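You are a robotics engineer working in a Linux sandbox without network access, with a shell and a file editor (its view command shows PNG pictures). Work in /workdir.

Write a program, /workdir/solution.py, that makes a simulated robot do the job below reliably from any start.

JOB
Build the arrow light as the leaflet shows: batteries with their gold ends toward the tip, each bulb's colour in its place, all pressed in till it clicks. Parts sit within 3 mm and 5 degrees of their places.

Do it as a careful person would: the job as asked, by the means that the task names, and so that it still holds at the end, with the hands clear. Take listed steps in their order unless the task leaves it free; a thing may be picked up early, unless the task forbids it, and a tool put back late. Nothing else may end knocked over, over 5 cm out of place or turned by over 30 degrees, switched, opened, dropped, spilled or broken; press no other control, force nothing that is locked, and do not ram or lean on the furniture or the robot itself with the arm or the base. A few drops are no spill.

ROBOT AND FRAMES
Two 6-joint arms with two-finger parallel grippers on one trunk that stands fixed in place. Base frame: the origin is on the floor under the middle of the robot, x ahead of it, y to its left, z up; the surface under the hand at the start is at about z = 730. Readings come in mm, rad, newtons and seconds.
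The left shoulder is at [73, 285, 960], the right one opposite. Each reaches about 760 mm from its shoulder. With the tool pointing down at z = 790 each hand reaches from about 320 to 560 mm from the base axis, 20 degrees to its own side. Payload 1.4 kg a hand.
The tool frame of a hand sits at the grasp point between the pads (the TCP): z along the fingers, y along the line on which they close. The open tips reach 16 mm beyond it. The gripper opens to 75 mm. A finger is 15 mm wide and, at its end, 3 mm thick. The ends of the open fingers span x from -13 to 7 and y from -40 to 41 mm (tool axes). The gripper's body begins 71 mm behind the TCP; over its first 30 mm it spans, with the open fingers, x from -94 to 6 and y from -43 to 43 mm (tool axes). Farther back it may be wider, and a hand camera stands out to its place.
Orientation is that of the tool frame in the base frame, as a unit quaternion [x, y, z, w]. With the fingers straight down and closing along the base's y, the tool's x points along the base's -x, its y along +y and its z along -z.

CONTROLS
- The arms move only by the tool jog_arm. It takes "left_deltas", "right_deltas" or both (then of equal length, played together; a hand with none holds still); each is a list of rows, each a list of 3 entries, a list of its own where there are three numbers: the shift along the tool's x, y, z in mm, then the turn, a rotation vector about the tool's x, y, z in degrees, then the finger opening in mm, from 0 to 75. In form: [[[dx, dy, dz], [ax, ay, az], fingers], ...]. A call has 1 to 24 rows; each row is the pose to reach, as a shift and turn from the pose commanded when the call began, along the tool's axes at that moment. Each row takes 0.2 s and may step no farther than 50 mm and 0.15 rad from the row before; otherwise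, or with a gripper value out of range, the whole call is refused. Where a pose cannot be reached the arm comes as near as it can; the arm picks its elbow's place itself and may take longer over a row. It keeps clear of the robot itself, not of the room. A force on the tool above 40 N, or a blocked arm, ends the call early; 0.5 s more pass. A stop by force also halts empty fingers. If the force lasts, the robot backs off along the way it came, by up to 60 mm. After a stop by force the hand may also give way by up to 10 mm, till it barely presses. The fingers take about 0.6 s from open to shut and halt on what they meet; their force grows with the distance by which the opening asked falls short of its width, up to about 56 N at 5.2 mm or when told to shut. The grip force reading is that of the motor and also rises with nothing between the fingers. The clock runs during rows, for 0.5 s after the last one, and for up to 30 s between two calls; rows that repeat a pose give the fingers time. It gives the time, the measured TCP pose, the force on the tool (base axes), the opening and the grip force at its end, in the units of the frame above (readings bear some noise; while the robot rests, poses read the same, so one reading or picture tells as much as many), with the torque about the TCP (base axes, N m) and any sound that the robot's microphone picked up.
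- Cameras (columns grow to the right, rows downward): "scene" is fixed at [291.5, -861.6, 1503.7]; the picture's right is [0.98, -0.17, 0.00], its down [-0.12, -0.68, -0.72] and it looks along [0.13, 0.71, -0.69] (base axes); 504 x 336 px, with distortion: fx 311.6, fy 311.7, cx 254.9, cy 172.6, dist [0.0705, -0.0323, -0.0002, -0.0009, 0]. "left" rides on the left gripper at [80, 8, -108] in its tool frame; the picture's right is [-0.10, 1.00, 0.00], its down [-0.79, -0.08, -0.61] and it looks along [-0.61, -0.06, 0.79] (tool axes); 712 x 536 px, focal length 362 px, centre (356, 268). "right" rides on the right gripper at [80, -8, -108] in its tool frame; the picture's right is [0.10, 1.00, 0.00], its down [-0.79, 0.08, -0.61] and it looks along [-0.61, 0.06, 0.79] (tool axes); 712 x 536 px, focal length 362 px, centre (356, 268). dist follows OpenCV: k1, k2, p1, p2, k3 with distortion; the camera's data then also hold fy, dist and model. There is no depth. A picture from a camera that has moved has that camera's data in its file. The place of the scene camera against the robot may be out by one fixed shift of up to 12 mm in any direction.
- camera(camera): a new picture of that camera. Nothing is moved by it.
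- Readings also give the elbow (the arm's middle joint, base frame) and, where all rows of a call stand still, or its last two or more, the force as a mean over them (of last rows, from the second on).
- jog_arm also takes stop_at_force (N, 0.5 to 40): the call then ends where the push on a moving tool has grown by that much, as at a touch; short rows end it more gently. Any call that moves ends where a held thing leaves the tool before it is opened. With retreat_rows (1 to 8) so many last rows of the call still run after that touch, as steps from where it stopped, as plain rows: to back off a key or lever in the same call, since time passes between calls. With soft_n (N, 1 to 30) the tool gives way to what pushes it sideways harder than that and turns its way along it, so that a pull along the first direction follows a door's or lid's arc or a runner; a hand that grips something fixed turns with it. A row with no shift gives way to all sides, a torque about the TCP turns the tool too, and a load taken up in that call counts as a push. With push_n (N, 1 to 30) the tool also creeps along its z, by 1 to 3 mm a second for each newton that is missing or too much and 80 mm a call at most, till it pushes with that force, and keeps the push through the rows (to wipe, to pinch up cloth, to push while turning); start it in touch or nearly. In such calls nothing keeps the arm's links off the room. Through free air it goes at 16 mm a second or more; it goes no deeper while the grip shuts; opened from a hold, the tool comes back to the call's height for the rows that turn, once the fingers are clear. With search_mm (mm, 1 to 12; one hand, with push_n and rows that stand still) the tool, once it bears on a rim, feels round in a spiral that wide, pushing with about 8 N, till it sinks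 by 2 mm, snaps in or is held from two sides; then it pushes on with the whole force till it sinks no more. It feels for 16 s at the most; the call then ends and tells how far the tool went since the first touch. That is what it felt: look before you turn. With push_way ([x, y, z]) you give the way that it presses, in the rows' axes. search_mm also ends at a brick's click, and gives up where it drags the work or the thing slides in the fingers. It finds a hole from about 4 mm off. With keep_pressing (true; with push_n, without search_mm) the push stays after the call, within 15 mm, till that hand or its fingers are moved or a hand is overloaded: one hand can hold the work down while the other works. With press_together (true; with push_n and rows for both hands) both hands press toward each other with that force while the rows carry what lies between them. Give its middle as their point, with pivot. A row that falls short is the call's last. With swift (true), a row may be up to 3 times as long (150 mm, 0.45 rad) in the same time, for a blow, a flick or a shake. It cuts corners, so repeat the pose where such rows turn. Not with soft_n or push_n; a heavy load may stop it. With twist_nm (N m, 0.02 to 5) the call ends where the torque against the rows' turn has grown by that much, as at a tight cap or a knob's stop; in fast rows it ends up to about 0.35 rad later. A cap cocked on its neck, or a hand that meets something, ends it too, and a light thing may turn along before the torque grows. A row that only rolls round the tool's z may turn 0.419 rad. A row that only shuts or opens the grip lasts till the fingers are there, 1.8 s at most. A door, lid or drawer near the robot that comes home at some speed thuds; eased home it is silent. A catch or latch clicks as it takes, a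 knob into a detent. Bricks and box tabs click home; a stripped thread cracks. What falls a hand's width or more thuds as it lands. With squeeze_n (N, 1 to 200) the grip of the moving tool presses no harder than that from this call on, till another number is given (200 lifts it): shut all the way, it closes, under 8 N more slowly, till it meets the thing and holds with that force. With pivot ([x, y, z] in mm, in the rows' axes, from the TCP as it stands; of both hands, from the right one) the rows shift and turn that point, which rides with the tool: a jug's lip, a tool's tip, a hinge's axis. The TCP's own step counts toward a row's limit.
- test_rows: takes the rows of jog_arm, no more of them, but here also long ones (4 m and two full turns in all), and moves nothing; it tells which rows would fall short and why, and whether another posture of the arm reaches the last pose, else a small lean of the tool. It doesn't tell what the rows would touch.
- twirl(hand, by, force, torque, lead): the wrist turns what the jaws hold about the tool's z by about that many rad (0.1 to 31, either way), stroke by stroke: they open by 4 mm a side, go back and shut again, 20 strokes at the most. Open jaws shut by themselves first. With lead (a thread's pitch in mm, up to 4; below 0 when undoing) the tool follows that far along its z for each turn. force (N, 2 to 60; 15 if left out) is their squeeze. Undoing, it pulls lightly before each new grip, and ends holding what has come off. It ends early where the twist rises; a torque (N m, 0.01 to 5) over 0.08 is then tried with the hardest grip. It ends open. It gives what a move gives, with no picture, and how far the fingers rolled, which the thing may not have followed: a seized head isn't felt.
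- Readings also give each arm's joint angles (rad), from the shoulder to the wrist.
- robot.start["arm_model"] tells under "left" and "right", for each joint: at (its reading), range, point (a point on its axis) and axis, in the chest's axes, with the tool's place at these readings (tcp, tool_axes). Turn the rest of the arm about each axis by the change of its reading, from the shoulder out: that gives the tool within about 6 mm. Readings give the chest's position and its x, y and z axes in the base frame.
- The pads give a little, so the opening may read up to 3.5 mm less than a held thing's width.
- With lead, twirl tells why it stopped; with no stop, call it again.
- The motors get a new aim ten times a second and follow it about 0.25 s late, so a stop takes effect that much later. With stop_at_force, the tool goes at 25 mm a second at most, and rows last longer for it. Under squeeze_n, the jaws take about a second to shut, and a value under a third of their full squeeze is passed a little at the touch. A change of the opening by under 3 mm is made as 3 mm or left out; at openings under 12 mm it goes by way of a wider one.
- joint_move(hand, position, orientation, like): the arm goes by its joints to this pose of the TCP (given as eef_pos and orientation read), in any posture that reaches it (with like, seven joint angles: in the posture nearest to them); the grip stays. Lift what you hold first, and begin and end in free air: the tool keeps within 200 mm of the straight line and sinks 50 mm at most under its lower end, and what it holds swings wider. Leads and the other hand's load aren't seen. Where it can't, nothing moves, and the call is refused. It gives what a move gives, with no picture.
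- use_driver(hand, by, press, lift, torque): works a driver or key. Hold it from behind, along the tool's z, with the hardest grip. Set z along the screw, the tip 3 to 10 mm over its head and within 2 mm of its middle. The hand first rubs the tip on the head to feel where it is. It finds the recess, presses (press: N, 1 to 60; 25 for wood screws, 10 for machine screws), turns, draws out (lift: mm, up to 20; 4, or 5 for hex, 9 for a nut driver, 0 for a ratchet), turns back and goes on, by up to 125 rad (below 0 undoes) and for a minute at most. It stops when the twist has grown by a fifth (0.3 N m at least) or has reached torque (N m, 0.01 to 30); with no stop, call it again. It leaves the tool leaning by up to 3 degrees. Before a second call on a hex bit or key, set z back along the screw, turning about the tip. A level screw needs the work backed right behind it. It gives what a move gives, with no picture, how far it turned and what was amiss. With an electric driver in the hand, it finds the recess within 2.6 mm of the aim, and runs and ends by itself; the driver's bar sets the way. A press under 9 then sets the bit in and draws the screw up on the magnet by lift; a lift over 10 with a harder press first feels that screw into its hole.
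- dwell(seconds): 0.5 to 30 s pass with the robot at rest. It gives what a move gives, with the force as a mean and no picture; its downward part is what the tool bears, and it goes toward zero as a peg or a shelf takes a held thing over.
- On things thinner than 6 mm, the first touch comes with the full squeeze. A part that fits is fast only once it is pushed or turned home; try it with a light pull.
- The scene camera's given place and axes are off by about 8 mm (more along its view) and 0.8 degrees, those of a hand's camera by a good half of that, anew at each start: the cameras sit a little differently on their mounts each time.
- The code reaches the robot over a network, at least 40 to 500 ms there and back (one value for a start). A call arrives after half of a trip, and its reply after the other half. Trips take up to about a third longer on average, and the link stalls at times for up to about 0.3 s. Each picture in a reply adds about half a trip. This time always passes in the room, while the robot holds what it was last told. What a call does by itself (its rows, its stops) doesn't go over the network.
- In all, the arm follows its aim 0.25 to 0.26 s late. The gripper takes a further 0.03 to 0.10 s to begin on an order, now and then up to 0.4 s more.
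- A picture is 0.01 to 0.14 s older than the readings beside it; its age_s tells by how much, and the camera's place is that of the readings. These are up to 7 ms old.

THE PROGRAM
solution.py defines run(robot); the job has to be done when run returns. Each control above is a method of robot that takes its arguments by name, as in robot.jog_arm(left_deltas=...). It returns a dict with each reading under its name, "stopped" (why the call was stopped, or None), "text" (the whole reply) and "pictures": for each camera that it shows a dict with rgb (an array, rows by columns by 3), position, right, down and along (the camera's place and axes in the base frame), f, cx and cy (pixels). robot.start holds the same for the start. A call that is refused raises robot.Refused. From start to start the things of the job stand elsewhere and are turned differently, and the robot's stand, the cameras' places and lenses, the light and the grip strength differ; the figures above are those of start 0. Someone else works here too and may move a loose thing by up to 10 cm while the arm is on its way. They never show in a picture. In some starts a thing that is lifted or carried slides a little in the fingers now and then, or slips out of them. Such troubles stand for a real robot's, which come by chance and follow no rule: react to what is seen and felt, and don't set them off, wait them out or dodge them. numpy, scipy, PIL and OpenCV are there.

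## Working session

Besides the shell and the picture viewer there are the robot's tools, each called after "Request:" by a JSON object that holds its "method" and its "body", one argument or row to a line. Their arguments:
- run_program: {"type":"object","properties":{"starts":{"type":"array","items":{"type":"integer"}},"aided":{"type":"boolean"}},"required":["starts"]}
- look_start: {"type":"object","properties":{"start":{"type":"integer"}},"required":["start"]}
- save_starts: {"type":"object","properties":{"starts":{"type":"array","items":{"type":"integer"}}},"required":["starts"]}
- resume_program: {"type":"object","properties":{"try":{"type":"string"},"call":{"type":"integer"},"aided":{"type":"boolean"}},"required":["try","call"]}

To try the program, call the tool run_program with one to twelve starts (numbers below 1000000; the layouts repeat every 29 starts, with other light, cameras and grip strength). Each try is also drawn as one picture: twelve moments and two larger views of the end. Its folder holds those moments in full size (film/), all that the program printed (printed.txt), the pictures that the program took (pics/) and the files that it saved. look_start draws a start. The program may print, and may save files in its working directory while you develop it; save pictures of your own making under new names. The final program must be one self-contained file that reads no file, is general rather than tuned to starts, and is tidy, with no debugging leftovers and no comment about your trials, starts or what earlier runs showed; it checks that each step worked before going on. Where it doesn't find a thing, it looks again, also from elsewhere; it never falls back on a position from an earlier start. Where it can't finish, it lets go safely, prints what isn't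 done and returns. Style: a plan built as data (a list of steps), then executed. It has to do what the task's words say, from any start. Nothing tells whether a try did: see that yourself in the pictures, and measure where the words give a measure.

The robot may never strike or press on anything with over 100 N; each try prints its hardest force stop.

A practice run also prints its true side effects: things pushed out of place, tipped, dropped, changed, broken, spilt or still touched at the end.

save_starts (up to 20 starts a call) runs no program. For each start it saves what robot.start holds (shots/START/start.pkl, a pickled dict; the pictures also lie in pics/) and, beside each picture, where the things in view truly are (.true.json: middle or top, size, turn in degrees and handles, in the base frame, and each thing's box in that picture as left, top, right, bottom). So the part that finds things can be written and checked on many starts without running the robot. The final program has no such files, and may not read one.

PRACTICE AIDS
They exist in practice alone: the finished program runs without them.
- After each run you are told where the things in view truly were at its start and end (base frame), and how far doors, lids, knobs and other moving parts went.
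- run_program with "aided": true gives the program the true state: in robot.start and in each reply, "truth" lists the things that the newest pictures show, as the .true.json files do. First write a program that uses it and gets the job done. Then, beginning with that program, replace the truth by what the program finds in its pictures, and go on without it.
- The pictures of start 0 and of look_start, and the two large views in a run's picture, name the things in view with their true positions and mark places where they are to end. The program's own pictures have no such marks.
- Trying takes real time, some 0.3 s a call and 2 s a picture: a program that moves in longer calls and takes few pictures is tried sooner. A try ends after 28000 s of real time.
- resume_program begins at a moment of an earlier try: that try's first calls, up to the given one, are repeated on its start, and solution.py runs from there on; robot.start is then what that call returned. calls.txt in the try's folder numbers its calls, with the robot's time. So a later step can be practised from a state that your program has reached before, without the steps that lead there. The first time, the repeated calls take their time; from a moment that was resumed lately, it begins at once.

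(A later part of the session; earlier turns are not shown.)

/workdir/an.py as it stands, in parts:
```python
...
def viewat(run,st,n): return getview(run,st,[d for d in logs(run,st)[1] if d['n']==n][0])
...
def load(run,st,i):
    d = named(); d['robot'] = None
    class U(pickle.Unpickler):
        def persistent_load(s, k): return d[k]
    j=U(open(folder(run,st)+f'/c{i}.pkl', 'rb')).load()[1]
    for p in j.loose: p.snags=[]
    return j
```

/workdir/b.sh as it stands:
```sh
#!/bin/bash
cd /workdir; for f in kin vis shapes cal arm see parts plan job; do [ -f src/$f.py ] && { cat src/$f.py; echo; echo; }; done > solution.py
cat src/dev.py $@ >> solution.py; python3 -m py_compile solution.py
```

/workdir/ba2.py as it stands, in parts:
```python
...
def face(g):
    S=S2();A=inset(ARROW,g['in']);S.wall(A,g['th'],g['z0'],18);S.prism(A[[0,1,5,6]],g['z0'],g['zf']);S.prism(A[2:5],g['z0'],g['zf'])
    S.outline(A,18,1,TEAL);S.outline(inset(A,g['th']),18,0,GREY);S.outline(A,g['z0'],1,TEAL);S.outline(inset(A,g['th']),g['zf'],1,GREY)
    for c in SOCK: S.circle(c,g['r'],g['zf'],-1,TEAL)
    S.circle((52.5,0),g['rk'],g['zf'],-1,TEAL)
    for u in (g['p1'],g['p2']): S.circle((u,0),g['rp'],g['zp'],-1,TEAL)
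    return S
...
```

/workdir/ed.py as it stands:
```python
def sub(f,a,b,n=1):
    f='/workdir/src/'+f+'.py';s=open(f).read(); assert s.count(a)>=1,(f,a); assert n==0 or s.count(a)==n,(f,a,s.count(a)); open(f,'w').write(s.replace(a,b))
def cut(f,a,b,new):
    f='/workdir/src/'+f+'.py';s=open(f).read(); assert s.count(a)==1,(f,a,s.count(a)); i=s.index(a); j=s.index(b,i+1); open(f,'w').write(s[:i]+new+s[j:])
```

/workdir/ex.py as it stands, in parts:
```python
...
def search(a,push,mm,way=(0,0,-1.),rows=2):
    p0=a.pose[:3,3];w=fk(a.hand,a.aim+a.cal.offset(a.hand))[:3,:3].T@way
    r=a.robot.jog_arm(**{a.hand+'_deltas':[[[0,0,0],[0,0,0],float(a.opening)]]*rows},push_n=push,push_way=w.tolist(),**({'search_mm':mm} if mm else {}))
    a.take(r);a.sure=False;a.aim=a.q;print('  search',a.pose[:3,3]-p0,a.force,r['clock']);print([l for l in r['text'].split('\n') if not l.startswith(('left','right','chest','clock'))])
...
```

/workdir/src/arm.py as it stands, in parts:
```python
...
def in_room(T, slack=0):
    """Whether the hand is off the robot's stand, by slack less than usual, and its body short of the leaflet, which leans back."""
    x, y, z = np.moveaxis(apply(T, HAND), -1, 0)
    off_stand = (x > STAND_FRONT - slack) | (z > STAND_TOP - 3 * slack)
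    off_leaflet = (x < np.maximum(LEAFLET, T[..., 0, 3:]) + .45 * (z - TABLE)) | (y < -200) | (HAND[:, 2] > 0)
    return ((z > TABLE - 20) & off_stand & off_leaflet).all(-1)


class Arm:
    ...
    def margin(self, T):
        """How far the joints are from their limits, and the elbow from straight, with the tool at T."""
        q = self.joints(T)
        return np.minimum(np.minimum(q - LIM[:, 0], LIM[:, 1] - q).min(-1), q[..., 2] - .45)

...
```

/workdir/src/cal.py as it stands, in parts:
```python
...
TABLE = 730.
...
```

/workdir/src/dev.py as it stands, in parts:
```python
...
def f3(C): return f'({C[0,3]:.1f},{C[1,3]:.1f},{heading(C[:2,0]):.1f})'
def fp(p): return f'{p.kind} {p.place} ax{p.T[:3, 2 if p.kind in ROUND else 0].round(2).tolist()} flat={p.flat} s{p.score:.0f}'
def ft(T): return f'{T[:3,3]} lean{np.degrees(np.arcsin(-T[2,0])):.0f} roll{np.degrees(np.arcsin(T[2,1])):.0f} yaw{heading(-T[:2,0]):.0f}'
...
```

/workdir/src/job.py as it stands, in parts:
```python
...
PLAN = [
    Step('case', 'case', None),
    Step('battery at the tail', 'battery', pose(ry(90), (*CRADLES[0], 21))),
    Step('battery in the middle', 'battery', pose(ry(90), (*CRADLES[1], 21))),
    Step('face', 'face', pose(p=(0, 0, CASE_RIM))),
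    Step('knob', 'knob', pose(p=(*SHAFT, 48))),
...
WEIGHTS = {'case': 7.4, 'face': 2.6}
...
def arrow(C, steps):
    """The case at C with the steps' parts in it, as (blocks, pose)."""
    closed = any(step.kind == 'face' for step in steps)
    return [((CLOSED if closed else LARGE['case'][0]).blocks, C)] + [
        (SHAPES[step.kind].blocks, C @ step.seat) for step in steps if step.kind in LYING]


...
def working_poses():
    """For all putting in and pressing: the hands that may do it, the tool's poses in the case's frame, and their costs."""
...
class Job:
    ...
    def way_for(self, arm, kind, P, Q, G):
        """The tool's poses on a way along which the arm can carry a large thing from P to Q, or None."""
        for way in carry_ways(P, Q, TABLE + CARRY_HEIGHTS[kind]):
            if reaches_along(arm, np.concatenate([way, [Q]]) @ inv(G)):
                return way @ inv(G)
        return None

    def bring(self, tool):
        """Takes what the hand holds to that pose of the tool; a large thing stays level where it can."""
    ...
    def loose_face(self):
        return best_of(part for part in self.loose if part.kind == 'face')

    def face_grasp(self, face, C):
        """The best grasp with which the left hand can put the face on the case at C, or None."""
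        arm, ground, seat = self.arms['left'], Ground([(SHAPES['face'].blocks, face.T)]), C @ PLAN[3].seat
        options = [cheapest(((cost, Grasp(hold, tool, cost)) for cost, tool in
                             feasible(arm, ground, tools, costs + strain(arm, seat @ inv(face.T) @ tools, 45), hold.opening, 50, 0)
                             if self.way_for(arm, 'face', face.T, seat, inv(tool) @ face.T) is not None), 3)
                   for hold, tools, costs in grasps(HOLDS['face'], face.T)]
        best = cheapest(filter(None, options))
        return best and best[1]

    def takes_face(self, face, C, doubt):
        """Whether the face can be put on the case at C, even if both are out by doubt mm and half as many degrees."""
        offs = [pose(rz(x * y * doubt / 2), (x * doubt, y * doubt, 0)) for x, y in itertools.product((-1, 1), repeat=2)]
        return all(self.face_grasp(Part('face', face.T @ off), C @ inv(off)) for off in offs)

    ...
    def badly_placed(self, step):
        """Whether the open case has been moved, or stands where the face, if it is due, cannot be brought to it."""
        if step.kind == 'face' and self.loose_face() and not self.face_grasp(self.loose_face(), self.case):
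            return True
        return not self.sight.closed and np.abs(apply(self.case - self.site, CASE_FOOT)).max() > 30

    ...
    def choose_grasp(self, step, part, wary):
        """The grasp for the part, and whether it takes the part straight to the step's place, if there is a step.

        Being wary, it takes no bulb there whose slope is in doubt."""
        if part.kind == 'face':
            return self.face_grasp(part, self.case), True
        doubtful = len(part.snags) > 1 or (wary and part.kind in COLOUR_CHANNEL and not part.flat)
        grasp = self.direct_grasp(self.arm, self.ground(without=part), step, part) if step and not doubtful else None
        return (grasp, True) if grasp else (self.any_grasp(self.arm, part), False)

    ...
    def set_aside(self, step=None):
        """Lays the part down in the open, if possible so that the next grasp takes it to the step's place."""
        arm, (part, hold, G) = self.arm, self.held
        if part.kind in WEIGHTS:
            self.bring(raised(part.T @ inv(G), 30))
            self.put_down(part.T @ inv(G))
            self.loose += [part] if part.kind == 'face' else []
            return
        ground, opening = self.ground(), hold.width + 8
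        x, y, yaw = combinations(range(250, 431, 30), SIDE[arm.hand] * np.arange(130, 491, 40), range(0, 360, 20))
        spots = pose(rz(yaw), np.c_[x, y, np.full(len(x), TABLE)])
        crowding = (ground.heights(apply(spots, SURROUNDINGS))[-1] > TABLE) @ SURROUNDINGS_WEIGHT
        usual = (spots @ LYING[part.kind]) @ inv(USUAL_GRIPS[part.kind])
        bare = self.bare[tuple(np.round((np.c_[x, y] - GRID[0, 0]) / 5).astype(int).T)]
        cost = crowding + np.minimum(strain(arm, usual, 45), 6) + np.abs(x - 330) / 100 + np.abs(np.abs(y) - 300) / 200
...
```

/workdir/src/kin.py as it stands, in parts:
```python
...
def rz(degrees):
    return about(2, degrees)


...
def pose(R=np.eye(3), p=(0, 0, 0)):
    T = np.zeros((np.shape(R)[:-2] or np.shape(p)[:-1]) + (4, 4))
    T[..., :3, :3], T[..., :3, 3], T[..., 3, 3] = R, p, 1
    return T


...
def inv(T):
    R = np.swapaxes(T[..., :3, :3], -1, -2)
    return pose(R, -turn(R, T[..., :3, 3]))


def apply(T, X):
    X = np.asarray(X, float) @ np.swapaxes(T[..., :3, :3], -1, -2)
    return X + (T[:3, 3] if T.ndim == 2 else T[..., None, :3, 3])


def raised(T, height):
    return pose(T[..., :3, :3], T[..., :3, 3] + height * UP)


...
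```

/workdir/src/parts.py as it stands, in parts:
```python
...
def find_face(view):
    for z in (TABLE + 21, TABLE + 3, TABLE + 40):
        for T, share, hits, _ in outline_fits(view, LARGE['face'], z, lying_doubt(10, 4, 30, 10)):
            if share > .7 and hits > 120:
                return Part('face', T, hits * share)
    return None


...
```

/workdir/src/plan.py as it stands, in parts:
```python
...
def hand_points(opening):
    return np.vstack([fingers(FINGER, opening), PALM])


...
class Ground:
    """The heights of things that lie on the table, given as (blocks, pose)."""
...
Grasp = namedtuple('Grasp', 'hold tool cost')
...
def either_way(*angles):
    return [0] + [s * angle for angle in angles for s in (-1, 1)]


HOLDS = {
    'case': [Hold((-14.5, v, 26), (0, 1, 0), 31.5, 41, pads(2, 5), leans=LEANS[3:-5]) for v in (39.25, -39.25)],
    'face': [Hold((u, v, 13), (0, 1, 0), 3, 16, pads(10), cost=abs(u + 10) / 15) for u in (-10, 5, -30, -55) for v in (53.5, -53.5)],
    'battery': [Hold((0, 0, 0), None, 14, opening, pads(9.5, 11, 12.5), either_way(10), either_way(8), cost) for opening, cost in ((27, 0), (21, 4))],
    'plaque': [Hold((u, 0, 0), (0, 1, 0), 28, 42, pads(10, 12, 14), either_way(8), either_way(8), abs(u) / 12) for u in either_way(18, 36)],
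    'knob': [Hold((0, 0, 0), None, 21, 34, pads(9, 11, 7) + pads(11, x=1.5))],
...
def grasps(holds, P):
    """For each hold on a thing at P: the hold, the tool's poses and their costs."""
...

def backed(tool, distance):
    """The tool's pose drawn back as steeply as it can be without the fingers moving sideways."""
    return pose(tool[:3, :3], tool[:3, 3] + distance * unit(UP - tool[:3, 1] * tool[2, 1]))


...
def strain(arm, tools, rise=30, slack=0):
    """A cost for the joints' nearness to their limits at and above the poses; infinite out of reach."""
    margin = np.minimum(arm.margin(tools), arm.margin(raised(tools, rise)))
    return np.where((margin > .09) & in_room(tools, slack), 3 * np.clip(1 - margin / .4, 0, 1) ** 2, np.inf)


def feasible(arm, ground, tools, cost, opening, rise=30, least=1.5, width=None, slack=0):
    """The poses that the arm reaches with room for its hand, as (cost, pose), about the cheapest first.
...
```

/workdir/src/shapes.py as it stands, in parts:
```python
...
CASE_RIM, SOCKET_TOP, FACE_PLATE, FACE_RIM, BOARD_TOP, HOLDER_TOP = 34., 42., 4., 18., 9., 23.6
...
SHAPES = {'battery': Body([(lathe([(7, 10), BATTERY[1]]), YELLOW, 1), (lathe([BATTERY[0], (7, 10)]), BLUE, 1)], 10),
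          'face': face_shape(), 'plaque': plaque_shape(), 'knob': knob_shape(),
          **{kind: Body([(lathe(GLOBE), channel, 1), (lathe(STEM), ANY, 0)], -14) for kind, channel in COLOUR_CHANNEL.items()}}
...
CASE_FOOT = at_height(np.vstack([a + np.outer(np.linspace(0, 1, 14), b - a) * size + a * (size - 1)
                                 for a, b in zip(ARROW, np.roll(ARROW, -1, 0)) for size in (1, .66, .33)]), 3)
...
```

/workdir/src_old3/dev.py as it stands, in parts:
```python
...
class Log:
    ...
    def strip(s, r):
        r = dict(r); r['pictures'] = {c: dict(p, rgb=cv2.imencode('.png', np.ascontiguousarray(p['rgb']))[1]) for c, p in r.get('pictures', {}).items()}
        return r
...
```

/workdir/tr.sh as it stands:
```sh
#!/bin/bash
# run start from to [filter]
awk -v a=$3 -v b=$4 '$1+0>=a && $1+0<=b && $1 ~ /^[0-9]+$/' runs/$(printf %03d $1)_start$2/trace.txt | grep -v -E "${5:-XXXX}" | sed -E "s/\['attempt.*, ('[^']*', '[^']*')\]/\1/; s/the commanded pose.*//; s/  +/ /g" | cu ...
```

```bash
cd /workdir && cat > t75.py <<'EOF'
exec(open('an.py').read())
np.set_printoptions(precision=2,suppress=True,linewidth=200)
j=load(42,82,3); j.working_poses=working_poses()
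v=viewat(44,82,218); face=find_face(v); print(fp(face),face.T[:3,2], f3(j.face_board), BOARD_TOP, CASE_RIM)
ground=Ground([(SHAPES['face'].blocks, face.T)])
for hand,arm in j.arms.items():
    for hold,tools,costs in grasps(HOLDS['face'],face.T):
        ok=list(feasible(arm,ground,tools,costs,hold.opening,50,0))
        good=[]
        for c,t in ok:
            G=inv(t)@face.T
            for a in either_way(*range(20,181,20)):
                Q=raised(j.face_board,21)@pose(rz(a))
                if np.isfinite(strain(arm,Q@inv(G),45)) and j.way_for(arm,'face',face.T,Q,G) is not None: good.append(a); break
        print(hand,hold.point,len(ok),sorted(good,key=abs)[:4], 'margin',arm.margin(tools).max().round(2),'in_room',in_room(tools).sum())
EOF
python3 t75.py; grep -n "def face_shape" -A14 src/shapes.py; grep -n "def raised" -A6 src/kin.py
```

```text
face [290.5  -15.38 756.27] ax[-0.77, -0.62, -0.18] flat=False s386 [-0.27  0.05  0.96] (470.7,265.9,-89.3) 9.0 34.0
left (-10, 53.5, 13) 0 [] margin 0.85 in_room 22
left (-10, -53.5, 13) 0 [] margin 0.97 in_room 9
left (5, 53.5, 13) 0 [] margin 0.84 in_room 21
left (5, -53.5, 13) 0 [] margin 0.95 in_room 6
left (-30, 53.5, 13) 0 [] margin 0.84 in_room 29
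left (-30, -53.5, 13) 0 [] margin 0.99 in_room 11
left (-55, 53.5, 13) 0 [] margin 0.82 in_room 29
left (-55, -53.5, 13) 0 [] margin 1.0 in_room 18
right (-10, 53.5, 13) 0 [] margin 1.0 in_room 22
right (-10, -53.5, 13) 0 [] margin 1.12 in_room 9
right (5, 53.5, 13) 0 [] margin 0.99 in_room 21
right (5, -53.5, 13) 0 [] margin 1.13 in_room 6
right (-30, 53.5, 13) 0 [] margin 1.09 in_room 29
right (-30, -53.5, 13) 0 [] margin 1.12 in_room 11
right (-55, 53.5, 13) 0 [] margin 1.12 in_room 29
right (-55, -53.5, 13) 0 [] margin 1.15 in_room 18
48:def face_shape():
49-    shape = Shape()
50-    add_face(shape, 0)
51-    for at in SOCKETS:
52-        shape.circle(at, 10.1, FACE_PLATE, -1, TEAL)
53-    shape.circle(SHAFT, 8.55, FACE_PLATE, -1, TEAL)
54-    return shape
55-
56-
57-def closed_shape():
58-    shape = Shape()
59-    add_face(shape, CASE_RIM)
60-    shape.wall(ARROW, 3, 0, CASE_RIM)
61-    shape.outline(ARROW, .8, -1, GREY)
62-    add_sockets(shape)
85:def raised(T, height):
86-    return pose(T[..., :3, :3], T[..., :3, 3] + height * UP)
87-
88-
89-def pinned(R, point, X):
90-    """The pose, turned by R, whose own point lies at X."""
91-    return pose(R, X - turn(R, point))
```

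```bash
cd /workdir && cp -r src src_old12 && python3 - <<'EOF'
exec(open('ed.py').read())
sub('plan','''def backed(tool, distance):''','''def face_grasps():
    """The grasps on the face, in its own frame, in which the hand is clear of it."""
    P = pose(p=(400, 0, TABLE))
    ground = Ground([(SHAPES['face'].blocks, P)])
    for hold, tools, costs in grasps(HOLDS['face'], P):
        room = np.array([ground.room(X) for X in apply(tools, hand_points(hold.opening))])
        yield hold, (inv(P) @ tools)[room >= 0], (costs + 6 / np.maximum(room, 1))[room >= 0]


FACE_GRASPS = list(face_grasps())


def backed(tool, distance):''')
cut('job','    def face_grasp(self, face, C):','    def takes_face','''    def face_grasp(self, face, C, goal=None):
        """The best grasp with which the left hand can put the face on the case at C, or else at goal; or None."""
        arm, ground, options = self.arms['left'], Ground(arrow(C, [])), []
        goal = C @ PLAN[3].seat if goal is None else goal
        for hold, tools, costs in FACE_GRASPS:
            reached = feasible(arm, ground, face.T @ tools, costs + strain(arm, goal @ tools, 45), hold.opening, 50, 0)
            options += itertools.islice((Grasp(hold, tool, cost) for cost, tool in reached
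                                         if self.way_for(arm, 'face', face.T, goal, inv(tool) @ face.T) is not None), 3)
        return min(options, key=lambda grasp: grasp.cost, default=None)

    def face_rests(self, face):
        """The free places on its board at which the face would lie more as it did at first, the most alike first."""
        if self.face_board is None:
            return []
        home, others = raised(self.face_board, 21), Ground([(SHAPES[part.kind].blocks, part.T) for part in self.loose if part.kind != 'face'])
        astray = np.linalg.norm(apply(face.T - home, CASE_FOOT), axis=1).max()
        return [Q for Q in home @ pose(rz(either_way(*range(20, 161, 20))))
                if np.linalg.norm(apply(Q - home, CASE_FOOT), axis=1).max() < astray - 25 and others.room(apply(Q, CASE_FOOT)) >= 3]

''')
sub('job','''        if part.kind == 'face':
            return self.face_grasp(part, self.case), True
''','''        if part.kind == 'face':
            grasp, back = self.face_grasp(part, self.case), (self.face_grasp(part, self.case, Q) for Q in self.face_rests(part))
            return (grasp, True) if grasp else (next(filter(None, back), None), False)
''')
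sub('job','''        if step.kind == 'face' and self.loose_face() and not self.face_grasp(self.loose_face(), self.case):''',
'''        if step.kind == 'face' and self.loose_face() and not self.choose_grasp(step, self.loose_face(), False)[0]:''')
sub('job','''        if part.kind in WEIGHTS:
            self.bring(raised(part.T @ inv(G), 30))''','''        if part.kind in WEIGHTS:
            rests = self.face_rests(part) if part.kind == 'face' else []
            part.T = next((Q for Q in rests if self.way_for(arm, 'face', arm.pose @ G, Q, G) is not None), part.T)
            self.bring(raised(part.T @ inv(G), 30))''')
EOF
grep -n "def cut" -A6 ed.py; ./b.sh; sed -n '/def face_grasp(self/,/def free_places/p' src/job.py; cat > t76.py <<'EOF'
exec(open('an.py').read())
np.set_printoptions(precision=2,suppress=True,linewidth=200)
print([(h.point,len(t)) for h,t,c in FACE_GRASPS])
j=load(42,82,3); j.working_poses=working_poses()
v=viewat(44,82,218); face=find_face(v)
j.loose=[p for p in j.loose if p.kind!='face']+[face]
t0=time.time(); g,d=j.choose_grasp(PLAN[3],face,False); print(g and (g.hold.point,ft(g.tool),g.cost),d,len(j.face_rests(face)),time.time()-t0)
# usual states: same grasps as before?
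for run in (39,42):
  for f in sorted(glob.glob(f'runs/{run:03d}_start*')):
    st=int(f.split('start')[1]); j=load(run,st,3); face=j.loose_face()
    t0=time.time(); g,d=j.choose_grasp(PLAN[3],face,False); dt=time.time()-t0
    old=[l for l in open(f+'/trace.txt') if 'close_on left face' in l][0].split('tool')[1][:75]
    print(st,g and (g.hold.point,ft(g.tool),round(g.cost,1)),d,[j.takes_face(face,j.case,k) for k in (2,5)],'%.2f'%dt,'|',old)
EOF
python3 t76.py
```

```text
3:def cut(f,a,b,new):
4-    f='/workdir/src/'+f+'.py';s=open(f).read(); assert s.count(a)==1,(f,a,s.count(a)); i=s.index(a); j=s.index(b,i+1); open(f,'w').write(s[:i]+new+s[j:])
    def face_grasp(self, face, C, goal=None):
        """The best grasp with which the left hand can put the face on the case at C, or else at goal; or None."""
        arm, ground, options = self.arms['left'], Ground(arrow(C, [])), []
        goal = C @ PLAN[3].seat if goal is None else goal
        for hold, tools, costs in FACE_GRASPS:
            reached = feasible(arm, ground, face.T @ tools, costs + strain(arm, goal @ tools, 45), hold.opening, 50, 0)
            options += itertools.islice((Grasp(hold, tool, cost) for cost, tool in reached
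                                         if self.way_for(arm, 'face', face.T, goal, inv(tool) @ face.T) is not None), 3)
        return min(options, key=lambda grasp: grasp.cost, default=None)

    def face_rests(self, face):
        """The free places on its board at which the face would lie more as it did at first, the most alike first."""
        if self.face_board is None:
            return []
        home, others = raised(self.face_board, 21), Ground([(SHAPES[part.kind].blocks, part.T) for part in self.loose if part.kind != 'face'])
        astray = np.linalg.norm(apply(face.T - home, CASE_FOOT), axis=1).max()
        return [Q for Q in home @ pose(rz(either_way(*range(20, 161, 20))))
                if np.linalg.norm(apply(Q - home, CASE_FOOT), axis=1).max() < astray - 25 and others.room(apply(Q, CASE_FOOT)) >= 3]

    def takes_face(self, face, C, doubt):
        """Whether the face can be put on the case at C, even if both are out by doubt mm and half as many degrees."""
        offs = [pose(rz(x * y * doubt / 2), (x * doubt, y * doubt, 0)) for x, y in itertools.product((-1, 1), repeat=2)]
        return all(self.face_grasp(Part('face', face.T @ off), C @ inv(off)) for off in offs)

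    def free_places(self, xs, yaws):
[((-10, 53.5, 13), 16), ((-10, -53.5, 13), 16), ((5, 53.5, 13), 14), ((5, -53.5, 13), 14), ((-30, 53.5, 13), 14), ((-30, -53.5, 13), 14), ((-55, 53.5, 13), 15), ((-55, -53.5, 13), 15)]
((-10, 53.5, 13), '[324.62 -48.8  791.69] lean-10 roll12 yaw-141', np.float64(1.7333333333333334)) False 14 0.1849658489227295
68 ((-10, -53.5, 13), '[478.05 260.49 773.92] lean0 roll0 yaw-90', np.float64(1.7)) True [True, True] 0.10 |  [476.  258.7 774.2] lean0 roll-0 yaw-90 cost 1.3 hold (-10, -53.5, 13) 3

69 ((-10, -53.5, 13), '[518.13 294.9  773.54] lean10 roll0 yaw95', np.float64(2.1)) True [True, True] 0.09 |  [518.7 295.6 773.6] lean10 roll0 yaw95 cost 1.7 hold (-10, -53.5, 13) 3

70 ((-10, -53.5, 13), '[437.88 419.14 773.95] lean0 roll-0 yaw86', np.float64(1.7)) True [True, True] 0.11 |  [438.8 420.4 774.4] lean0 roll-0 yaw86 cost 1.3 hold (-10, -53.5, 13) 3

71 ((-10, -53.5, 13), '[462.02 270.11 773.44] lean-0 roll0 yaw-87', np.float64(1.8)) True [True, True] 0.10 |  [463.  269.3 774.5] lean0 roll-0 yaw-88 cost 1.3 hold (-10, -53.5, 13) 3

72 ((-10, -53.5, 13), '[504.64 364.76 774.05] lean0 roll-0 yaw-89', np.float64(1.7)) True [True, True] 0.10 |  [505.  365.6 774.1] lean0 roll0 yaw-90 cost 1.3 hold (-10, -53.5, 13) 3

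73 ((-10, 53.5, 13), '[530.81 286.92 774.11] lean0 roll0 yaw-104', np.float64(1.8)) True [True, True] 0.11 |  [530.7 286.4 773.6] lean0 roll-0 yaw-104 cost 1.4 hold (-10, 53.5, 13) 3

74 ((-10, 53.5, 13), '[523.39 283.77 773.92] lean-0 roll0 yaw-102', np.float64(1.7)) True [True, True] 0.11 |  [523.8 286.3 774.2] lean0 roll0 yaw-101 cost 1.3 hold (-10, 53.5, 13) 3

75 ((-10, 53.5, 13), '[536.56 384.09 774.21] lean-5 roll0 yaw-99', np.float64(2.0)) True [True, True] 0.10 |  [536.8 387.7 774.1] lean-5 roll0 yaw-99 cost 1.6 hold (-10, 53.5, 13) 3

76 ((-10, 53.5, 13), '[543.22 356.69 774.09] lean-0 roll-0 yaw87', np.float64(1.7)) True [True, True] 0.11 |  [542.8 356.4 775.1] lean0 roll-0 yaw87 cost 1.3 hold (-10, 53.5, 13) 3

77 ((5, 53.5, 13), '[530.85 293.04 773.49] lean10 roll0 yaw89', np.float64(3.2)) True [True, True] 0.09 |  [425.8 294.5 773.3] lean10 roll0 yaw90 cost 3.0 hold (5, -53.5, 13) 3

78 ((-10, -53.5, 13), '[450.42 370.56 773.48] lean0 roll0 yaw-87', np.float64(1.7)) True [True, True] 0.11 |  [450.3 369.4 774.7] lean0 roll-0 yaw-87 cost 1.3 hold (-10, -53.5, 13) 3

79 ((-10, -53.5, 13), '[517.37 316.59 773.53] lean5 roll-0 yaw94', np.float64(1.8)) True [True, True] 0.10 |  [518.  317.7 773.9] lean5 roll0 yaw94 cost 1.4 hold (-10, -53.5, 13) 3

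80 ((-10, 53.5, 13), '[568.27 322.64 774.13] lean-5 roll0 yaw-92', np.float64(2.3)) True [True, True] 0.11 |  [568.2 322.9 773.5] lean-5 roll-0 yaw-91 cost 2.0 hold (-10, 53.5, 13) 3

81 ((-10, -53.5, 13), '[446.3  431.86 773.76] lean0 roll0 yaw-79', np.float64(1.7)) True [True, True] 0.10 |  [448.1 431.8 773.9] lean0 roll0 yaw-79 cost 1.3 hold (-10, -53.5, 13) 3

82 ((5, 53.5, 13), '[524.62 257.75 773.58] lean10 roll-0 yaw91', np.float64(3.1)) True [True, True] 0.09 |  [523.6 260.6 774.9] lean10 roll0 yaw91 cost 2.8 hold (5, 53.5, 13) 3

83 ((-10, 53.5, 13), '[547.29 205.17 774.95] lean5 roll-0 yaw-85', np.float64(1.8)) True [True, True] 0.11 |  [549.7 205.6 772.9] lean5 roll0 yaw-86 cost 1.4 hold (-10, 53.5, 13) 3

84 ((-10, 53.5, 13), '[552.2  365.05 774.  ] lean0 roll-0 yaw-94', np.float64(1.7)) True [True, True] 0.11 |  [550.6 364.7 773. ] lean0 roll0 yaw-93 cost 1.3 hold (-10, 53.5, 13) 3

85 ((-10, -53.5, 13), '[461.83 367.59 774.01] lean-5 roll0 yaw-92', np.float64(2.3)) True [True, True] 0.11 |  [462.6 368.2 773.9] lean-5 roll0 yaw-92 cost 1.9 hold (-10, -53.5, 13) 3

86 ((-10, -53.5, 13), '[433.82 358.98 773.99] lean-0 roll0 yaw-82', np.float64(1.7)) True [True, True] 0.11 |  [432.5 357.2 774.6] lean0 roll-0 yaw-83 cost 1.3 hold (-10, -53.5, 13) 3

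87 ((-10, -53.5, 13), '[471.74 252.22 775.35] lean5 roll-0 yaw93', np.float64(1.8)) True [True, True] 0.10 |  [470.3 252.7 773.5] lean5 roll0 yaw93 cost 1.4 hold (-10, -53.5, 13) 3

88 ((-10, -53.5, 13), '[462.   313.99 774.13] lean0 roll-0 yaw-94', np.float64(1.7)) True [True, True] 0.11 |  [461.8 311.4 774.6] lean0 roll0 yaw-94 cost 1.3 hold (-10, -53.5, 13) 3

89 ((-10, -53.5, 13), '[439.47 378.48 773.74] lean0 roll0 yaw-83', np.float64(1.7)) True [True, True] 0.11 |  [439.2 377.3 774. ] lean0 roll0 yaw-83 cost 1.3 hold (-10, -53.5, 13) 3

90 ((-10, -53.5, 13), '[484.23 370.83 773.82] lean0 roll0 yaw-95', np.float64(1.8)) True [True, True] 0.10 |  [484.8 370.3 773.8] lean0 roll0 yaw-95 cost 1.4 hold (-10, -53.5, 13) 3

91 ((-10, 53.5, 13), '[514.13 253.2  774.13] lean-0 roll0 yaw-96', np.float64(1.7)) True [True, True] 0.10 |  [518.1 255.4 773.4] lean0 roll-0 yaw-95 cost 1.3 hold (-10, 53.5, 13) 3
```

Request:
{"method": "resume_program", "body": {
  "try": "042_start82",
  "call": 215,
  "aided": true
}}

```text
start 82: the program ran to its end; ended at 514 s after 81 calls; force stops 0; side effects: none; picture: runs/045_start82/film.png
truly, at the start (base frame, mm): arrow light case middle [463.0, -56.0, 754.0], turned 162.0 degrees; teal arrow face middle [474.0, 265.0, 760.0], turned -89.0 degrees; white party plaque middle [564.0, -455.0, 746.0], turned 86.0 degrees; blue and gold battery middle [670.0, -426.0, 737.0], turned 49.0 degrees; blue and gold battery middle [389.0, -321.0, 737.0], turned -92.0 degrees; red push-in bulb middle [606.0, -576.0, 741.0], turned 5.0 degrees; yellow push-in bulb middle [386.0, -554.0, 741.0], turned 147.0 degrees; blue push-in bulb middle [544.0, -221.0, 741.0], turned 29.0 degrees; red push-in bulb middle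 [482.0, -368.0, 762.0], turned -90.0 degrees; yellow push-in bulb middle [301.0, -387.0, 741.0], turned 114.0 degrees; blue push-in bulb middle [466.0, -281.0, 750.0], turned -138.0 degrees; red push-in bulb middle [509.0, -523.0, 750.0], turned 102.0 degrees; yellow push-in bulb middle [569.0, -374.0, 750.0], turned 133.0 degrees; blue push-in bulb middle [590.0, -324.0, 750.0], turned -179.0 degrees; bulb board middle [510.0, -395.0, 741.0], turned -90.0 degrees; arrow face board middle [474.0, 267.0, 740.0], turned -89.0 degrees
truly, at the end (base frame, mm): arrow light case middle [415.0, -81.0, 754.0], turned 120.0 degrees; teal arrow face middle [416.0, -82.0, 773.0], turned 120.0 degrees; white party plaque middle [564.0, -455.0, 746.0], turned 86.0 degrees; red push-in bulb middle [606.0, -576.0, 741.0], turned 5.0 degrees; yellow push-in bulb middle [386.0, -554.0, 741.0], turned 147.0 degrees; blue push-in bulb middle [544.0, -221.0, 741.0], turned 29.0 degrees; red push-in bulb middle [482.0, -368.0, 762.0], turned -90.0 degrees; yellow push-in bulb middle [301.0, -387.0, 741.0], turned 114.0 degrees; blue push-in bulb middle [466.0, -281.0, 750.0], turned -138.0 degrees; red push-in bulb middle [509.0, -523.0, 750.0], turned 102.0 degrees; yellow push-in bulb middle [569.0, -374.0, 750.0], turned 133.0 degrees; blue push-in bulb middle [590.0, -324.0, 750.0], turned -179.0 degrees; bulb board middle [510.0, -395.0, 741.0], turned -90.0 degrees; arrow face board middle [474.0, 267.0, 740.0], turned -89.0 degrees
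review []
clicked 2 clock 514.4 cpu 13
```

```bash
cd /workdir; ./tr.sh 45 82 215 340 'reach|height_over'
```

```text
 220 443 set_aside face [470.7 265.9 751. ] ax[0.01, -1.0, 0.0] flat=False s387
 223 446 look l [] 
 223 446 inspect face [470.7 266.4 750.8] ax[0.02, -1.0, -0.0] flat=False s356 err[-3.3 0.4 -0.2] dyaw-0.1
 227 454 look l [] 
 227 454 close_on left face [470.6 269.8 752. ] ax[0.02, -1.0, -0.0] flat=False s356 err[-3.4 3.8 1. ] dyaw0.3 tool [524.2 262.2 774.6] lean10 roll-0 yaw91 cost 3.0 hold (5, 5
 233 463 close_on width 2.4 G [-5.2 53.5 24.7] z[-0.18, -0.0, -0.98] x[0.98, 0.0, -0.18]
 235 466 look l [] 
 235 466 feel w2.4 [-3.1 53.4 23.7] z[-0.18, 0.0, -0.98] x[0.98, -0.0, -0.18] err[-5. 4. 3.] dyaw0.2
 235 466 find_case 
 238 471 look l ['case'] (414.0,-79.6,119.9) err[-1. 1.4 0. ] dyaw-0.1
 243 482 look l ['case'] (414.0,-79.6,119.9) err[-1. 1.4 0. ] dyaw-0.1
 243 482 feel w2.4 [-3. 53.4 23.8] z[-0.18, 0.01, -0.98] x[0.98, 0.0, -0.18] err[-1. 0.8 0.2] dyaw-0.1
 243 482 lower [ 364.1 -100.3 786.4] lean10 roll1 yaw-60
 244 486 lower h10.0 off[ 1.5 -0.4] F[ 1.1 -0.8 5.5] search False
 245 486 look l ['case'] (413.8,-79.6,119.9) err[-1.2 1.4 0. ] dyaw-0.1
 245 486 feel w2.4 [-3. 53.3 23.9] z[-0.18, 0.01, -0.98] x[0.98, 0.0, -0.18] err[-1.7 0.8 -0.3] dyaw0.2
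 245 486 miss [ 1.6 -0.6 8.6] turn [ 0.1 -0.3 0.4]
 245 486 lower [362.4 -98.6 786.5] lean10 roll0 yaw-60
 246 490 lower h9.5 off[ 2.9 -0.5] F[ 0.9 -0.2 5.9] search False
 247 490 look l ['case'] (413.9,-79.5,119.9) err[-1.1 1.5 0. ] dyaw-0.1
 247 490 feel w2.4 [-3. 53.3 23.9] z[-0.18, 0.01, -0.98] x[0.98, 0.0, -0.18] err[-1.2 0.5 -0.5] dyaw-0.0
 247 490 miss [1. 0. 8.6] turn [-0.1 -0.4 0.1]
 247 490 lower [361.6 -98.8 786.6] lean10 roll0 yaw-60
 248 493 lower h7.3 off[ 3.4 -1.7] F[-0.2 0.9 1.4] search False
 249 493 look l ['case'] (414.1,-80.1,120.0) err[-0.9 0.9 0. ] dyaw-0.0
 249 493 feel w2.4 [-1.5 53.3 27.6] z[-0.22, 0.01, -0.98] x[0.98, 0.0, -0.22] err[-1.6 1. 0.6] dyaw-0.0
 249 493 miss [ 0.2 -0.7 4.7] turn [1.3 0.7 0. ]
 249 493 lower [361.6 -98.7 790.3] lean10 roll1 yaw-60
 251 498 lower h2.7 off[ 3.3 -1.8] F[-0.8 1.9 1.4] search False
 252 498 look l ['case'] (414.3,-80.0,119.9) err[-0.7 1. 0. ] dyaw-0.1
 252 498 feel w2.4 [-1.7 53.2 27.8] z[-0.2, 0.02, -0.98] x[0.98, 0.0, -0.2] err[-1.5 1.2 0.7] dyaw-0.1
 252 498 miss [ 0.1 -0.7 2.7] turn [0.5 0.4 0. ]
 258 508 look l ['board', 'case'] (414.6,-80.6,119.9) err[-0.4 0.4 0. ] dyaw-0.1
 258 508 shows True err[-1.4 1.4 0. ] dyaw-0.1
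 261 511 look l ['board', 'case'] (414.5,-80.8,119.9) err[-0.5 0.2 0. ] dyaw-0.1
 261 511 shows True err[-1.5 1.2 0. ] dyaw-0.1
```

```bash
cd /workdir && cat b.sh; cat > f.sh <<'EOF'
#!/bin/bash
# final build
cd /workdir; python3 - <<'PY'
parts=[open(f'src/{n}.py').read().strip('\n') for n in 'kin vis shapes cal arm see parts plan job'.split()]
open('solution.py','w').write('\n\n\n'.join(parts)+'\n')
PY
EOF
chmod +x f.sh; ./f.sh; cat > unused.py <<'EOF'
import ast,collections,re
src=open('solution.py').read(); tree=ast.parse(src)
loads=collections.Counter(n.id for n in ast.walk(tree) if isinstance(n,ast.Name) and isinstance(n.ctx,ast.Load))
attrs=collections.Counter(n.attr for n in ast.walk(tree) if isinstance(n,ast.Attribute) and isinstance(n.ctx,ast.Load))
for n in tree.body:
    names=[n.name] if isinstance(n,(ast.FunctionDef,ast.ClassDef)) else [x.id for t in n.targets for x in ast.walk(t) if isinstance(x,ast.Name)] if isinstance(n,ast.Assign) else [(a.asname or a.name) for a in n.names] if isinstance(n,(ast.Import,ast.ImportFrom)) else []
    for x in names:
        if not loads[x]: print('unused global',x)
    if isinstance(n,ast.ClassDef):
        for m in n.body:
            if isinstance(m,ast.FunctionDef) and not attrs[m.name] and not m.name.startswith('__'): print('unused method',n.name,m.name)
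for n in ast.walk(tree):
    if isinstance(n,ast.Attribute) and isinstance(n.ctx,ast.Store) and not attrs[n.attr]: print('unused attr',n.attr,n.lineno)
    if isinstance(n,ast.FunctionDef):
        L={x.id for x in ast.walk(n) if isinstance(x,ast.Name) and isinstance(x.ctx,ast.Load)}
        S={x.id for x in ast.walk(n) if isinstance(x,ast.Name) and isinstance(x.ctx,ast.Store)}|{a.arg for a in n.args.args}
        if S-L-{'_','self'}: print('unused local',n.name,S-L-{'_','self'})
print(len(src.split('\n')),'lines; longest',max(map(len,src.split('\n'))), 'over 140:',sum(len(l)>140 for l in src.split('\n')))
for i,l in enumerate(src.split('\n'),1):
    if re.search(r'open\(|pickle|truth|trial|\bstart \d|runs?/|debug|TODO',l): print(i,l)
EOF
python3 unused.py; cat src/kin.py src/cal.py
```

```text
#!/bin/bash
cd /workdir; for f in kin vis shapes cal arm see parts plan job; do [ -f src/$f.py ] && { cat src/$f.py; echo; echo; }; done > solution.py
cat src/dev.py $@ >> solution.py; python3 -m py_compile solution.py
unused global PEGS
unused attr __doc__ 1471
unused attr __doc__ 1656
unused attr __doc__ 1681
2505 lines; longest 164 over 140: 13
"""Builds the arrow light: case, batteries, face, knob, plaque and bulbs, in the leaflet's order.

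Lengths are in mm. A pose is a 4x4 matrix in the base frame; many functions also take stacks of poses.
"""
import copy
import itertools
from collections import namedtuple

import cv2
import numpy as np
from scipy.spatial import ConvexHull
from scipy.spatial.transform import Rotation as Rot

# ---------------------------------------------------------------- poses and kinematics

UP = np.array([0., 0, 1])
SIDE = {'left': 1, 'right': -1}
LIM = np.array([[-2.583, 3.019], [-1.536, 2.059], [0.035, 3.054], [-1.536, 1.536], [0.035, 3.107], [-2.059, 2.059]])


def unit(v):
    v = np.asarray(v, float)
    return v / np.maximum(np.linalg.norm(v, axis=-1, keepdims=True), 1e-9)


def rotm(v):
    return cv2.Rodrigues(np.asarray(v, float).reshape(3, 1))[0]


def about(axis, degrees):
    angle, i, j = np.radians(degrees), (axis + 1) % 3, (axis + 2) % 3
    R = np.zeros(np.shape(angle) + (3, 3))
    R[..., axis, axis], R[..., i, i], R[..., j, j] = 1, np.cos(angle), np.cos(angle)
    R[..., j, i], R[..., i, j] = np.sin(angle), -np.sin(angle)
    return R


def rx(degrees):
    return about(0, degrees)


def ry(degrees):
    return about(1, degrees)


def rz(degrees):
    return about(2, degrees)


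def down(yaw=0, lean=0, roll=0):
    """The fingers point down and lean toward yaw; the camera is on the side away from yaw."""
    return rz(yaw) @ ry(180 - lean) @ rx(roll)


def onto(a, b):
    """The least turn that takes the direction a to b."""
    axis = np.cross(a, b)
    return rotm(unit(axis) * np.arctan2(np.linalg.norm(axis), np.dot(a, b)))


def heading(v):
    return np.degrees(np.arctan2(v[1], v[0]))


def pose(R=np.eye(3), p=(0, 0, 0)):
    T = np.zeros((np.shape(R)[:-2] or np.shape(p)[:-1]) + (4, 4))
    T[..., :3, :3], T[..., :3, 3], T[..., 3, 3] = R, p, 1
    return T


def turn(R, v):
    return (R @ np.asarray(v, float)[..., None])[..., 0]


def inv(T):
    R = np.swapaxes(T[..., :3, :3], -1, -2)
    return pose(R, -turn(R, T[..., :3, 3]))


def apply(T, X):
    X = np.asarray(X, float) @ np.swapaxes(T[..., :3, :3], -1, -2)
    return X + (T[:3, 3] if T.ndim == 2 else T[..., None, :3, 3])


def raised(T, height):
    return pose(T[..., :3, :3], T[..., :3, 3] + height * UP)


def pinned(R, point, X):
    """The pose, turned by R, whose own point lies at X."""
    return pose(R, X - turn(R, point))


def nudge(T, x):
    """T after a small turn x[:3] and shift x[3:] in its own frame."""
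    return T @ pose(rotm(x[:3]), x[3:])


def gap(T, U):
    """The small turn and shift in T's frame that lead from T to U."""
    D = inv(T) @ U
    return np.r_[Rot.from_matrix(D[:3, :3]).as_rotvec(), D[:3, 3]]


def combinations(*choices):
    """One array for each choice, together running through all their combinations."""
    return np.array(list(itertools.product(*choices)), float).T


def fk(hand, q, jacobian=False, stretch=(0, 0)):
    """The tool's pose at the joint angles q, with the upper arm and the forearm longer by stretch."""
    s = SIDE[hand]
    points = np.array([[x, 300. * s, z] for x, z in [(60, 919), (80, 960), (80, 1224), (20, 1469), (20, 1543), (20, 1543)]])
    points[2:] += stretch[0] * UP
    points[3:] += stretch[1] * unit([-60, 0, 245])
    axes = np.array([[0, 0, -s], [0, 1, 0], [0, 1, 0], [0, 1, 0], [-s, 0, 0], [0, 1, 0.]])
    R, p, tool = np.eye(3), np.zeros(3), pose(rx(90 * s), points[5] + [44, -166.3 * s, 0])
    for point, axis, angle in zip(points, axes, q):
        point_now, axis_now = R @ point + p, R @ axis
        R = R @ rotm(axis * angle)
        p = point_now - R @ point
        point[:], axis[:] = point_now, axis_now
    T = pose(R, p) @ tool
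    return (T, np.vstack([np.cross(axes, T[:3, 3] - points).T, axes.T])) if jacobian else T


def ik(hand, T, stretch=(0, 0)):
    """The joint angles, elbow up, that put the tool at T."""
    s, upper, fore = SIDE[hand], 264 + stretch[0], np.hypot(60, 245) + stretch[1]
    wrist = T[..., :3, 3] - T[..., :3, :3] @ [44, 0, 166.3] - [60, 300 * s, 960]
    swing = np.arctan2(wrist[..., 1], wrist[..., 0])
    R = rz(-np.degrees(swing)) @ T[..., :3, :3]
    pitch, bend = np.arctan2(R[..., 0, 2], R[..., 2, 2]) % (2 * np.pi), np.arccos(np.clip(-s * R[..., 1, 2], -1, 1))
    out, high = np.hypot(wrist[..., 0], wrist[..., 1]) - 20 - 74 * np.sin(pitch), wrist[..., 2] - 74 * np.cos(pitch)
    fold = np.arccos(np.clip((out ** 2 + high ** 2 - upper ** 2 - fore ** 2) / (2 * upper * fore), -1, 1))
    shoulder = np.arctan2(out, high) - np.arctan2(fore * np.sin(fold), upper + fore * np.cos(fold))
    elbow = fold + np.arctan2(60, 245)
    x = turn(rx(s * np.degrees(bend)) @ ry(-np.degrees(pitch)), R[..., 0])
    return np.stack([-s * swing, shoulder, elbow, pitch - shoulder - elbow, bend, np.arctan2(-x[..., 2], x[..., 0])], -1)
# ---------------------------------------------------------------- self-calibration

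TABLE = 730.
MOUNT = {'left': pose(rotm(np.radians([-28.45, -31.35, 91.75])), [79.4, 7.9, -108.2]),
         'right': pose(rotm(np.radians([-30.56, -27.71, 81.07])), [79.7, -7.9, -106.8])}
FINGER_BACK = [(6.3, 15.5), (-4.5, 15.5), (-9.9, 10), (-14.3, 5), (-18.3, 0), (-23.5, -8), (-28.5, -18), (-31.8, -28), (-36, -40)]
FINGER_THICK = [(2.85, 14), (4.4, 5), (6.1, -5), (7.5, -12), (10.6, -20), (13.9, -28), (17.5, -36)]


def finger_shape(opening):
    shape = Shape()
    for s in (-1, 1):
        y = s * opening / 2
        for a, b in zip(FINGER_BACK[:6], FINGER_BACK[1:]):
            shape.line((a[0], y, a[1]), (b[0], y, b[1]), (0, -s, 0), GREY, 1.5)
        for a, b in zip(FINGER_THICK[:5], FINGER_THICK[1:]):
            shape.line((6.3, y + s * a[0], a[1]), (6.3, y + s * b[0], b[1]), (0, s, 0), GREY, 1.5)
        shape.line((6.3, y + s * .6, 15.1), (6.3, y + s * 2.2, 15.1), (0, 0, 1), GREY, .4)
    return shape


def finger_mask(view, mount, opening, margin):
    """True where the picture is free of the gripper."""
    mask = np.ones(view.mask.shape, np.uint8)
    polygons = [[(8, y, -60) for y in (-75, 75)] + [(8, y, -104) for y in (75, -75)]]
    for s in (-1, 1):
        y = s * opening / 2
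        outer = [(6.3, y + s * t, z) for t, z in [(2.5, 15.5)] + FINGER_THICK + [(26, -50), (30, -62)]]
        polygons.append(outer + [(-45, y, -62)] + [(x, y, z) for x, z in FINGER_BACK[::-1]])
        polygons.append(outer + [(6.3, y, -62), (6.3, y, 15.5)])
    for polygon in polygons:
        cv2.fillPoly(mask, [np.round(view.pixels(apply(inv(mount), polygon))).astype(np.int32)], 0)
    mask[470:] = 0
    return cv2.erode(mask, cv2.getStructuringElement(cv2.MORPH_ELLIPSE, (2 * margin + 1,) * 2)) > 0


class Calibration:
    """A Kalman filter over each arm's errors and the places of the large flat things.

    An arm has fixed joint offsets, a slack that renews itself as the arm travels, an error of its camera's
    mount, a shift and a tilt of its base, and errors of its links' lengths. A thing has a turn and a place."""

    SLACK = np.radians([.28, .21, .28, .42, .35, .35])
    ARM, SIZE = 25, 59

    def __init__(self):
        self.at = {'left': 0, 'right': 25, 'case': 50, 'face': 53, 'board': 56}
        usual = [np.r_[0, .01, np.zeros(19), .005 * s, -.016, -1, -1.7] for s in SIDE.values()]
        spreads = np.r_[np.radians([.6, .6, .6, 3.2, 1.5, 2.5]), self.SLACK, np.radians([.35] * 3), 3.5, 3.5, 6, 2.5, 2, 2, .006, .008, 2.5, 2]
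        self.x, self.P = np.r_[usual[0], usual[1], np.zeros(9)], np.diag(np.r_[spreads, spreads, np.ones(9)] ** 2)
        self.ahead = {hand: np.array([400, 300 * s, 800.]) for hand, s in SIDE.items()}
        self.lever = {hand: fk(hand, ik(hand, pose(down(), self.ahead[hand])), True)[1][:3] for hand in SIDE}
        self.height, self.last = {}, {}

    def errors(self, hand, x=None):
        return (self.x if x is None else x)[self.at[hand]:self.at[hand] + self.ARM]

    def offset(self, hand, x=None):
        return self.errors(hand, x)[:6] + self.errors(hand, x)[6:12]

    def base(self, hand, x=None):
        """The readings are about right in place for a hand straight ahead, whatever the offsets and the tilt."""
        errors = self.errors(hand, x)
        return pinned(rotm([*errors[21:23], 0]), self.ahead[hand], self.ahead[hand] + errors[18:21] - self.lever[hand] @ errors[:6])

    def mount(self, hand, x=None):
        return nudge(MOUNT[hand], self.errors(hand, x)[12:18])

    def tool(self, hand, q, x=None):
        return self.base(hand, x) @ fk(hand, q + self.offset(hand, x), stretch=self.errors(hand, x)[23:])

    def joints(self, hand, T):
        """The joint readings that put the tool at T."""
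        return ik(hand, inv(self.base(hand)) @ T, self.errors(hand)[23:]) - self.offset(hand)

    def camera(self, hand, q, x=None):
        return self.tool(hand, q, x) @ self.mount(hand, x)

    def thing(self, name, x=None):
        x, i = self.x if x is None else x, self.at[name]
        return pose(rotm([0, 0, x[i]]), [x[i + 1], x[i + 2], self.height[name]])

    def place(self, name, T, turn=10., shift=30.):
        """Starts a thing's estimate anew."""
        s = slice(self.at[name], self.at[name] + 3)
        self.height[name] = T[2, 3]
        self.x[s] = np.arctan2(T[1, 0], T[0, 0]), T[0, 3], T[1, 3]
        self.P[s], self.P[:, s] = 0, 0
        self.P[s, s] = np.diag([np.radians(turn), shift, shift]) ** 2

    def loosen(self, name, turn, shift):
        """Allows that the thing was nudged."""
        s = slice(self.at[name], self.at[name] + 3)
        self.P[s, s] += np.diag([np.radians(turn), shift, shift]) ** 2

    def travel(self, hand, q):
        s = slice(self.at[hand] + 6, self.at[hand] + 12)
        keep = .95 * np.exp(-np.linalg.norm(q - self.last.get(hand, q)) / .7)
        self.last[hand] = q
        self.x[s] *= keep
        self.P[s] *= keep
        self.P[:, s] *= keep
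        self.P[s, s] += np.diag(self.SLACK ** 2) * (1 - keep ** 2)

    def linear(self, model, hand, name, x):
        T, J = model(x), np.zeros((6, self.SIZE))
        used = list(range(self.at[hand], self.at[hand] + self.ARM)) + (list(range(self.at[name], self.at[name] + 3)) if name else [])
        for i in used:
            J[:, i] = gap(T, model(x + 1e-5 * np.eye(self.SIZE)[i])) / 1e-5
        return T, J

    def learn(self, model, hand, name, seen, told, gate=np.inf):
        """Takes in that model(x) was seen as seen, with the inverse covariance told."""
        noise = np.linalg.inv(told + spread(30, 200)) * 4 + np.linalg.inv(spread(.03, .1))
        x = self.x
        for _ in range(3):
            T, J = self.linear(model, hand, name, x)
            miss = gap(T, seen) + J @ (x - self.x)
            S = J @ self.P @ J.T + noise
            gain = np.linalg.solve(S, J @ self.P).T
            x = self.x + gain @ miss
        surprise = miss @ np.linalg.solve(S, miss)
        if surprise > gate:
            return False
        self.x, self.P = x, self.P - gain @ S @ gain.T
        self.P = (self.P + self.P.T) / 2
        return True

    def sighting(self, hand, q, name):
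        return lambda x: inv(self.camera(hand, q, x)) @ self.thing(name, x)

    def doubt(self, hand, q, T, turn, shift):
        """The inverse covariance with which a camera expects a thing that lies flat somewhere near T."""
        J = self.linear(lambda x: inv(self.camera(hand, q, x)) @ T, hand, None, self.x)[1]
        return np.linalg.inv(J @ self.P @ J.T + np.linalg.inv(spread([.1, .1, turn], [shift, shift, .3])))
```

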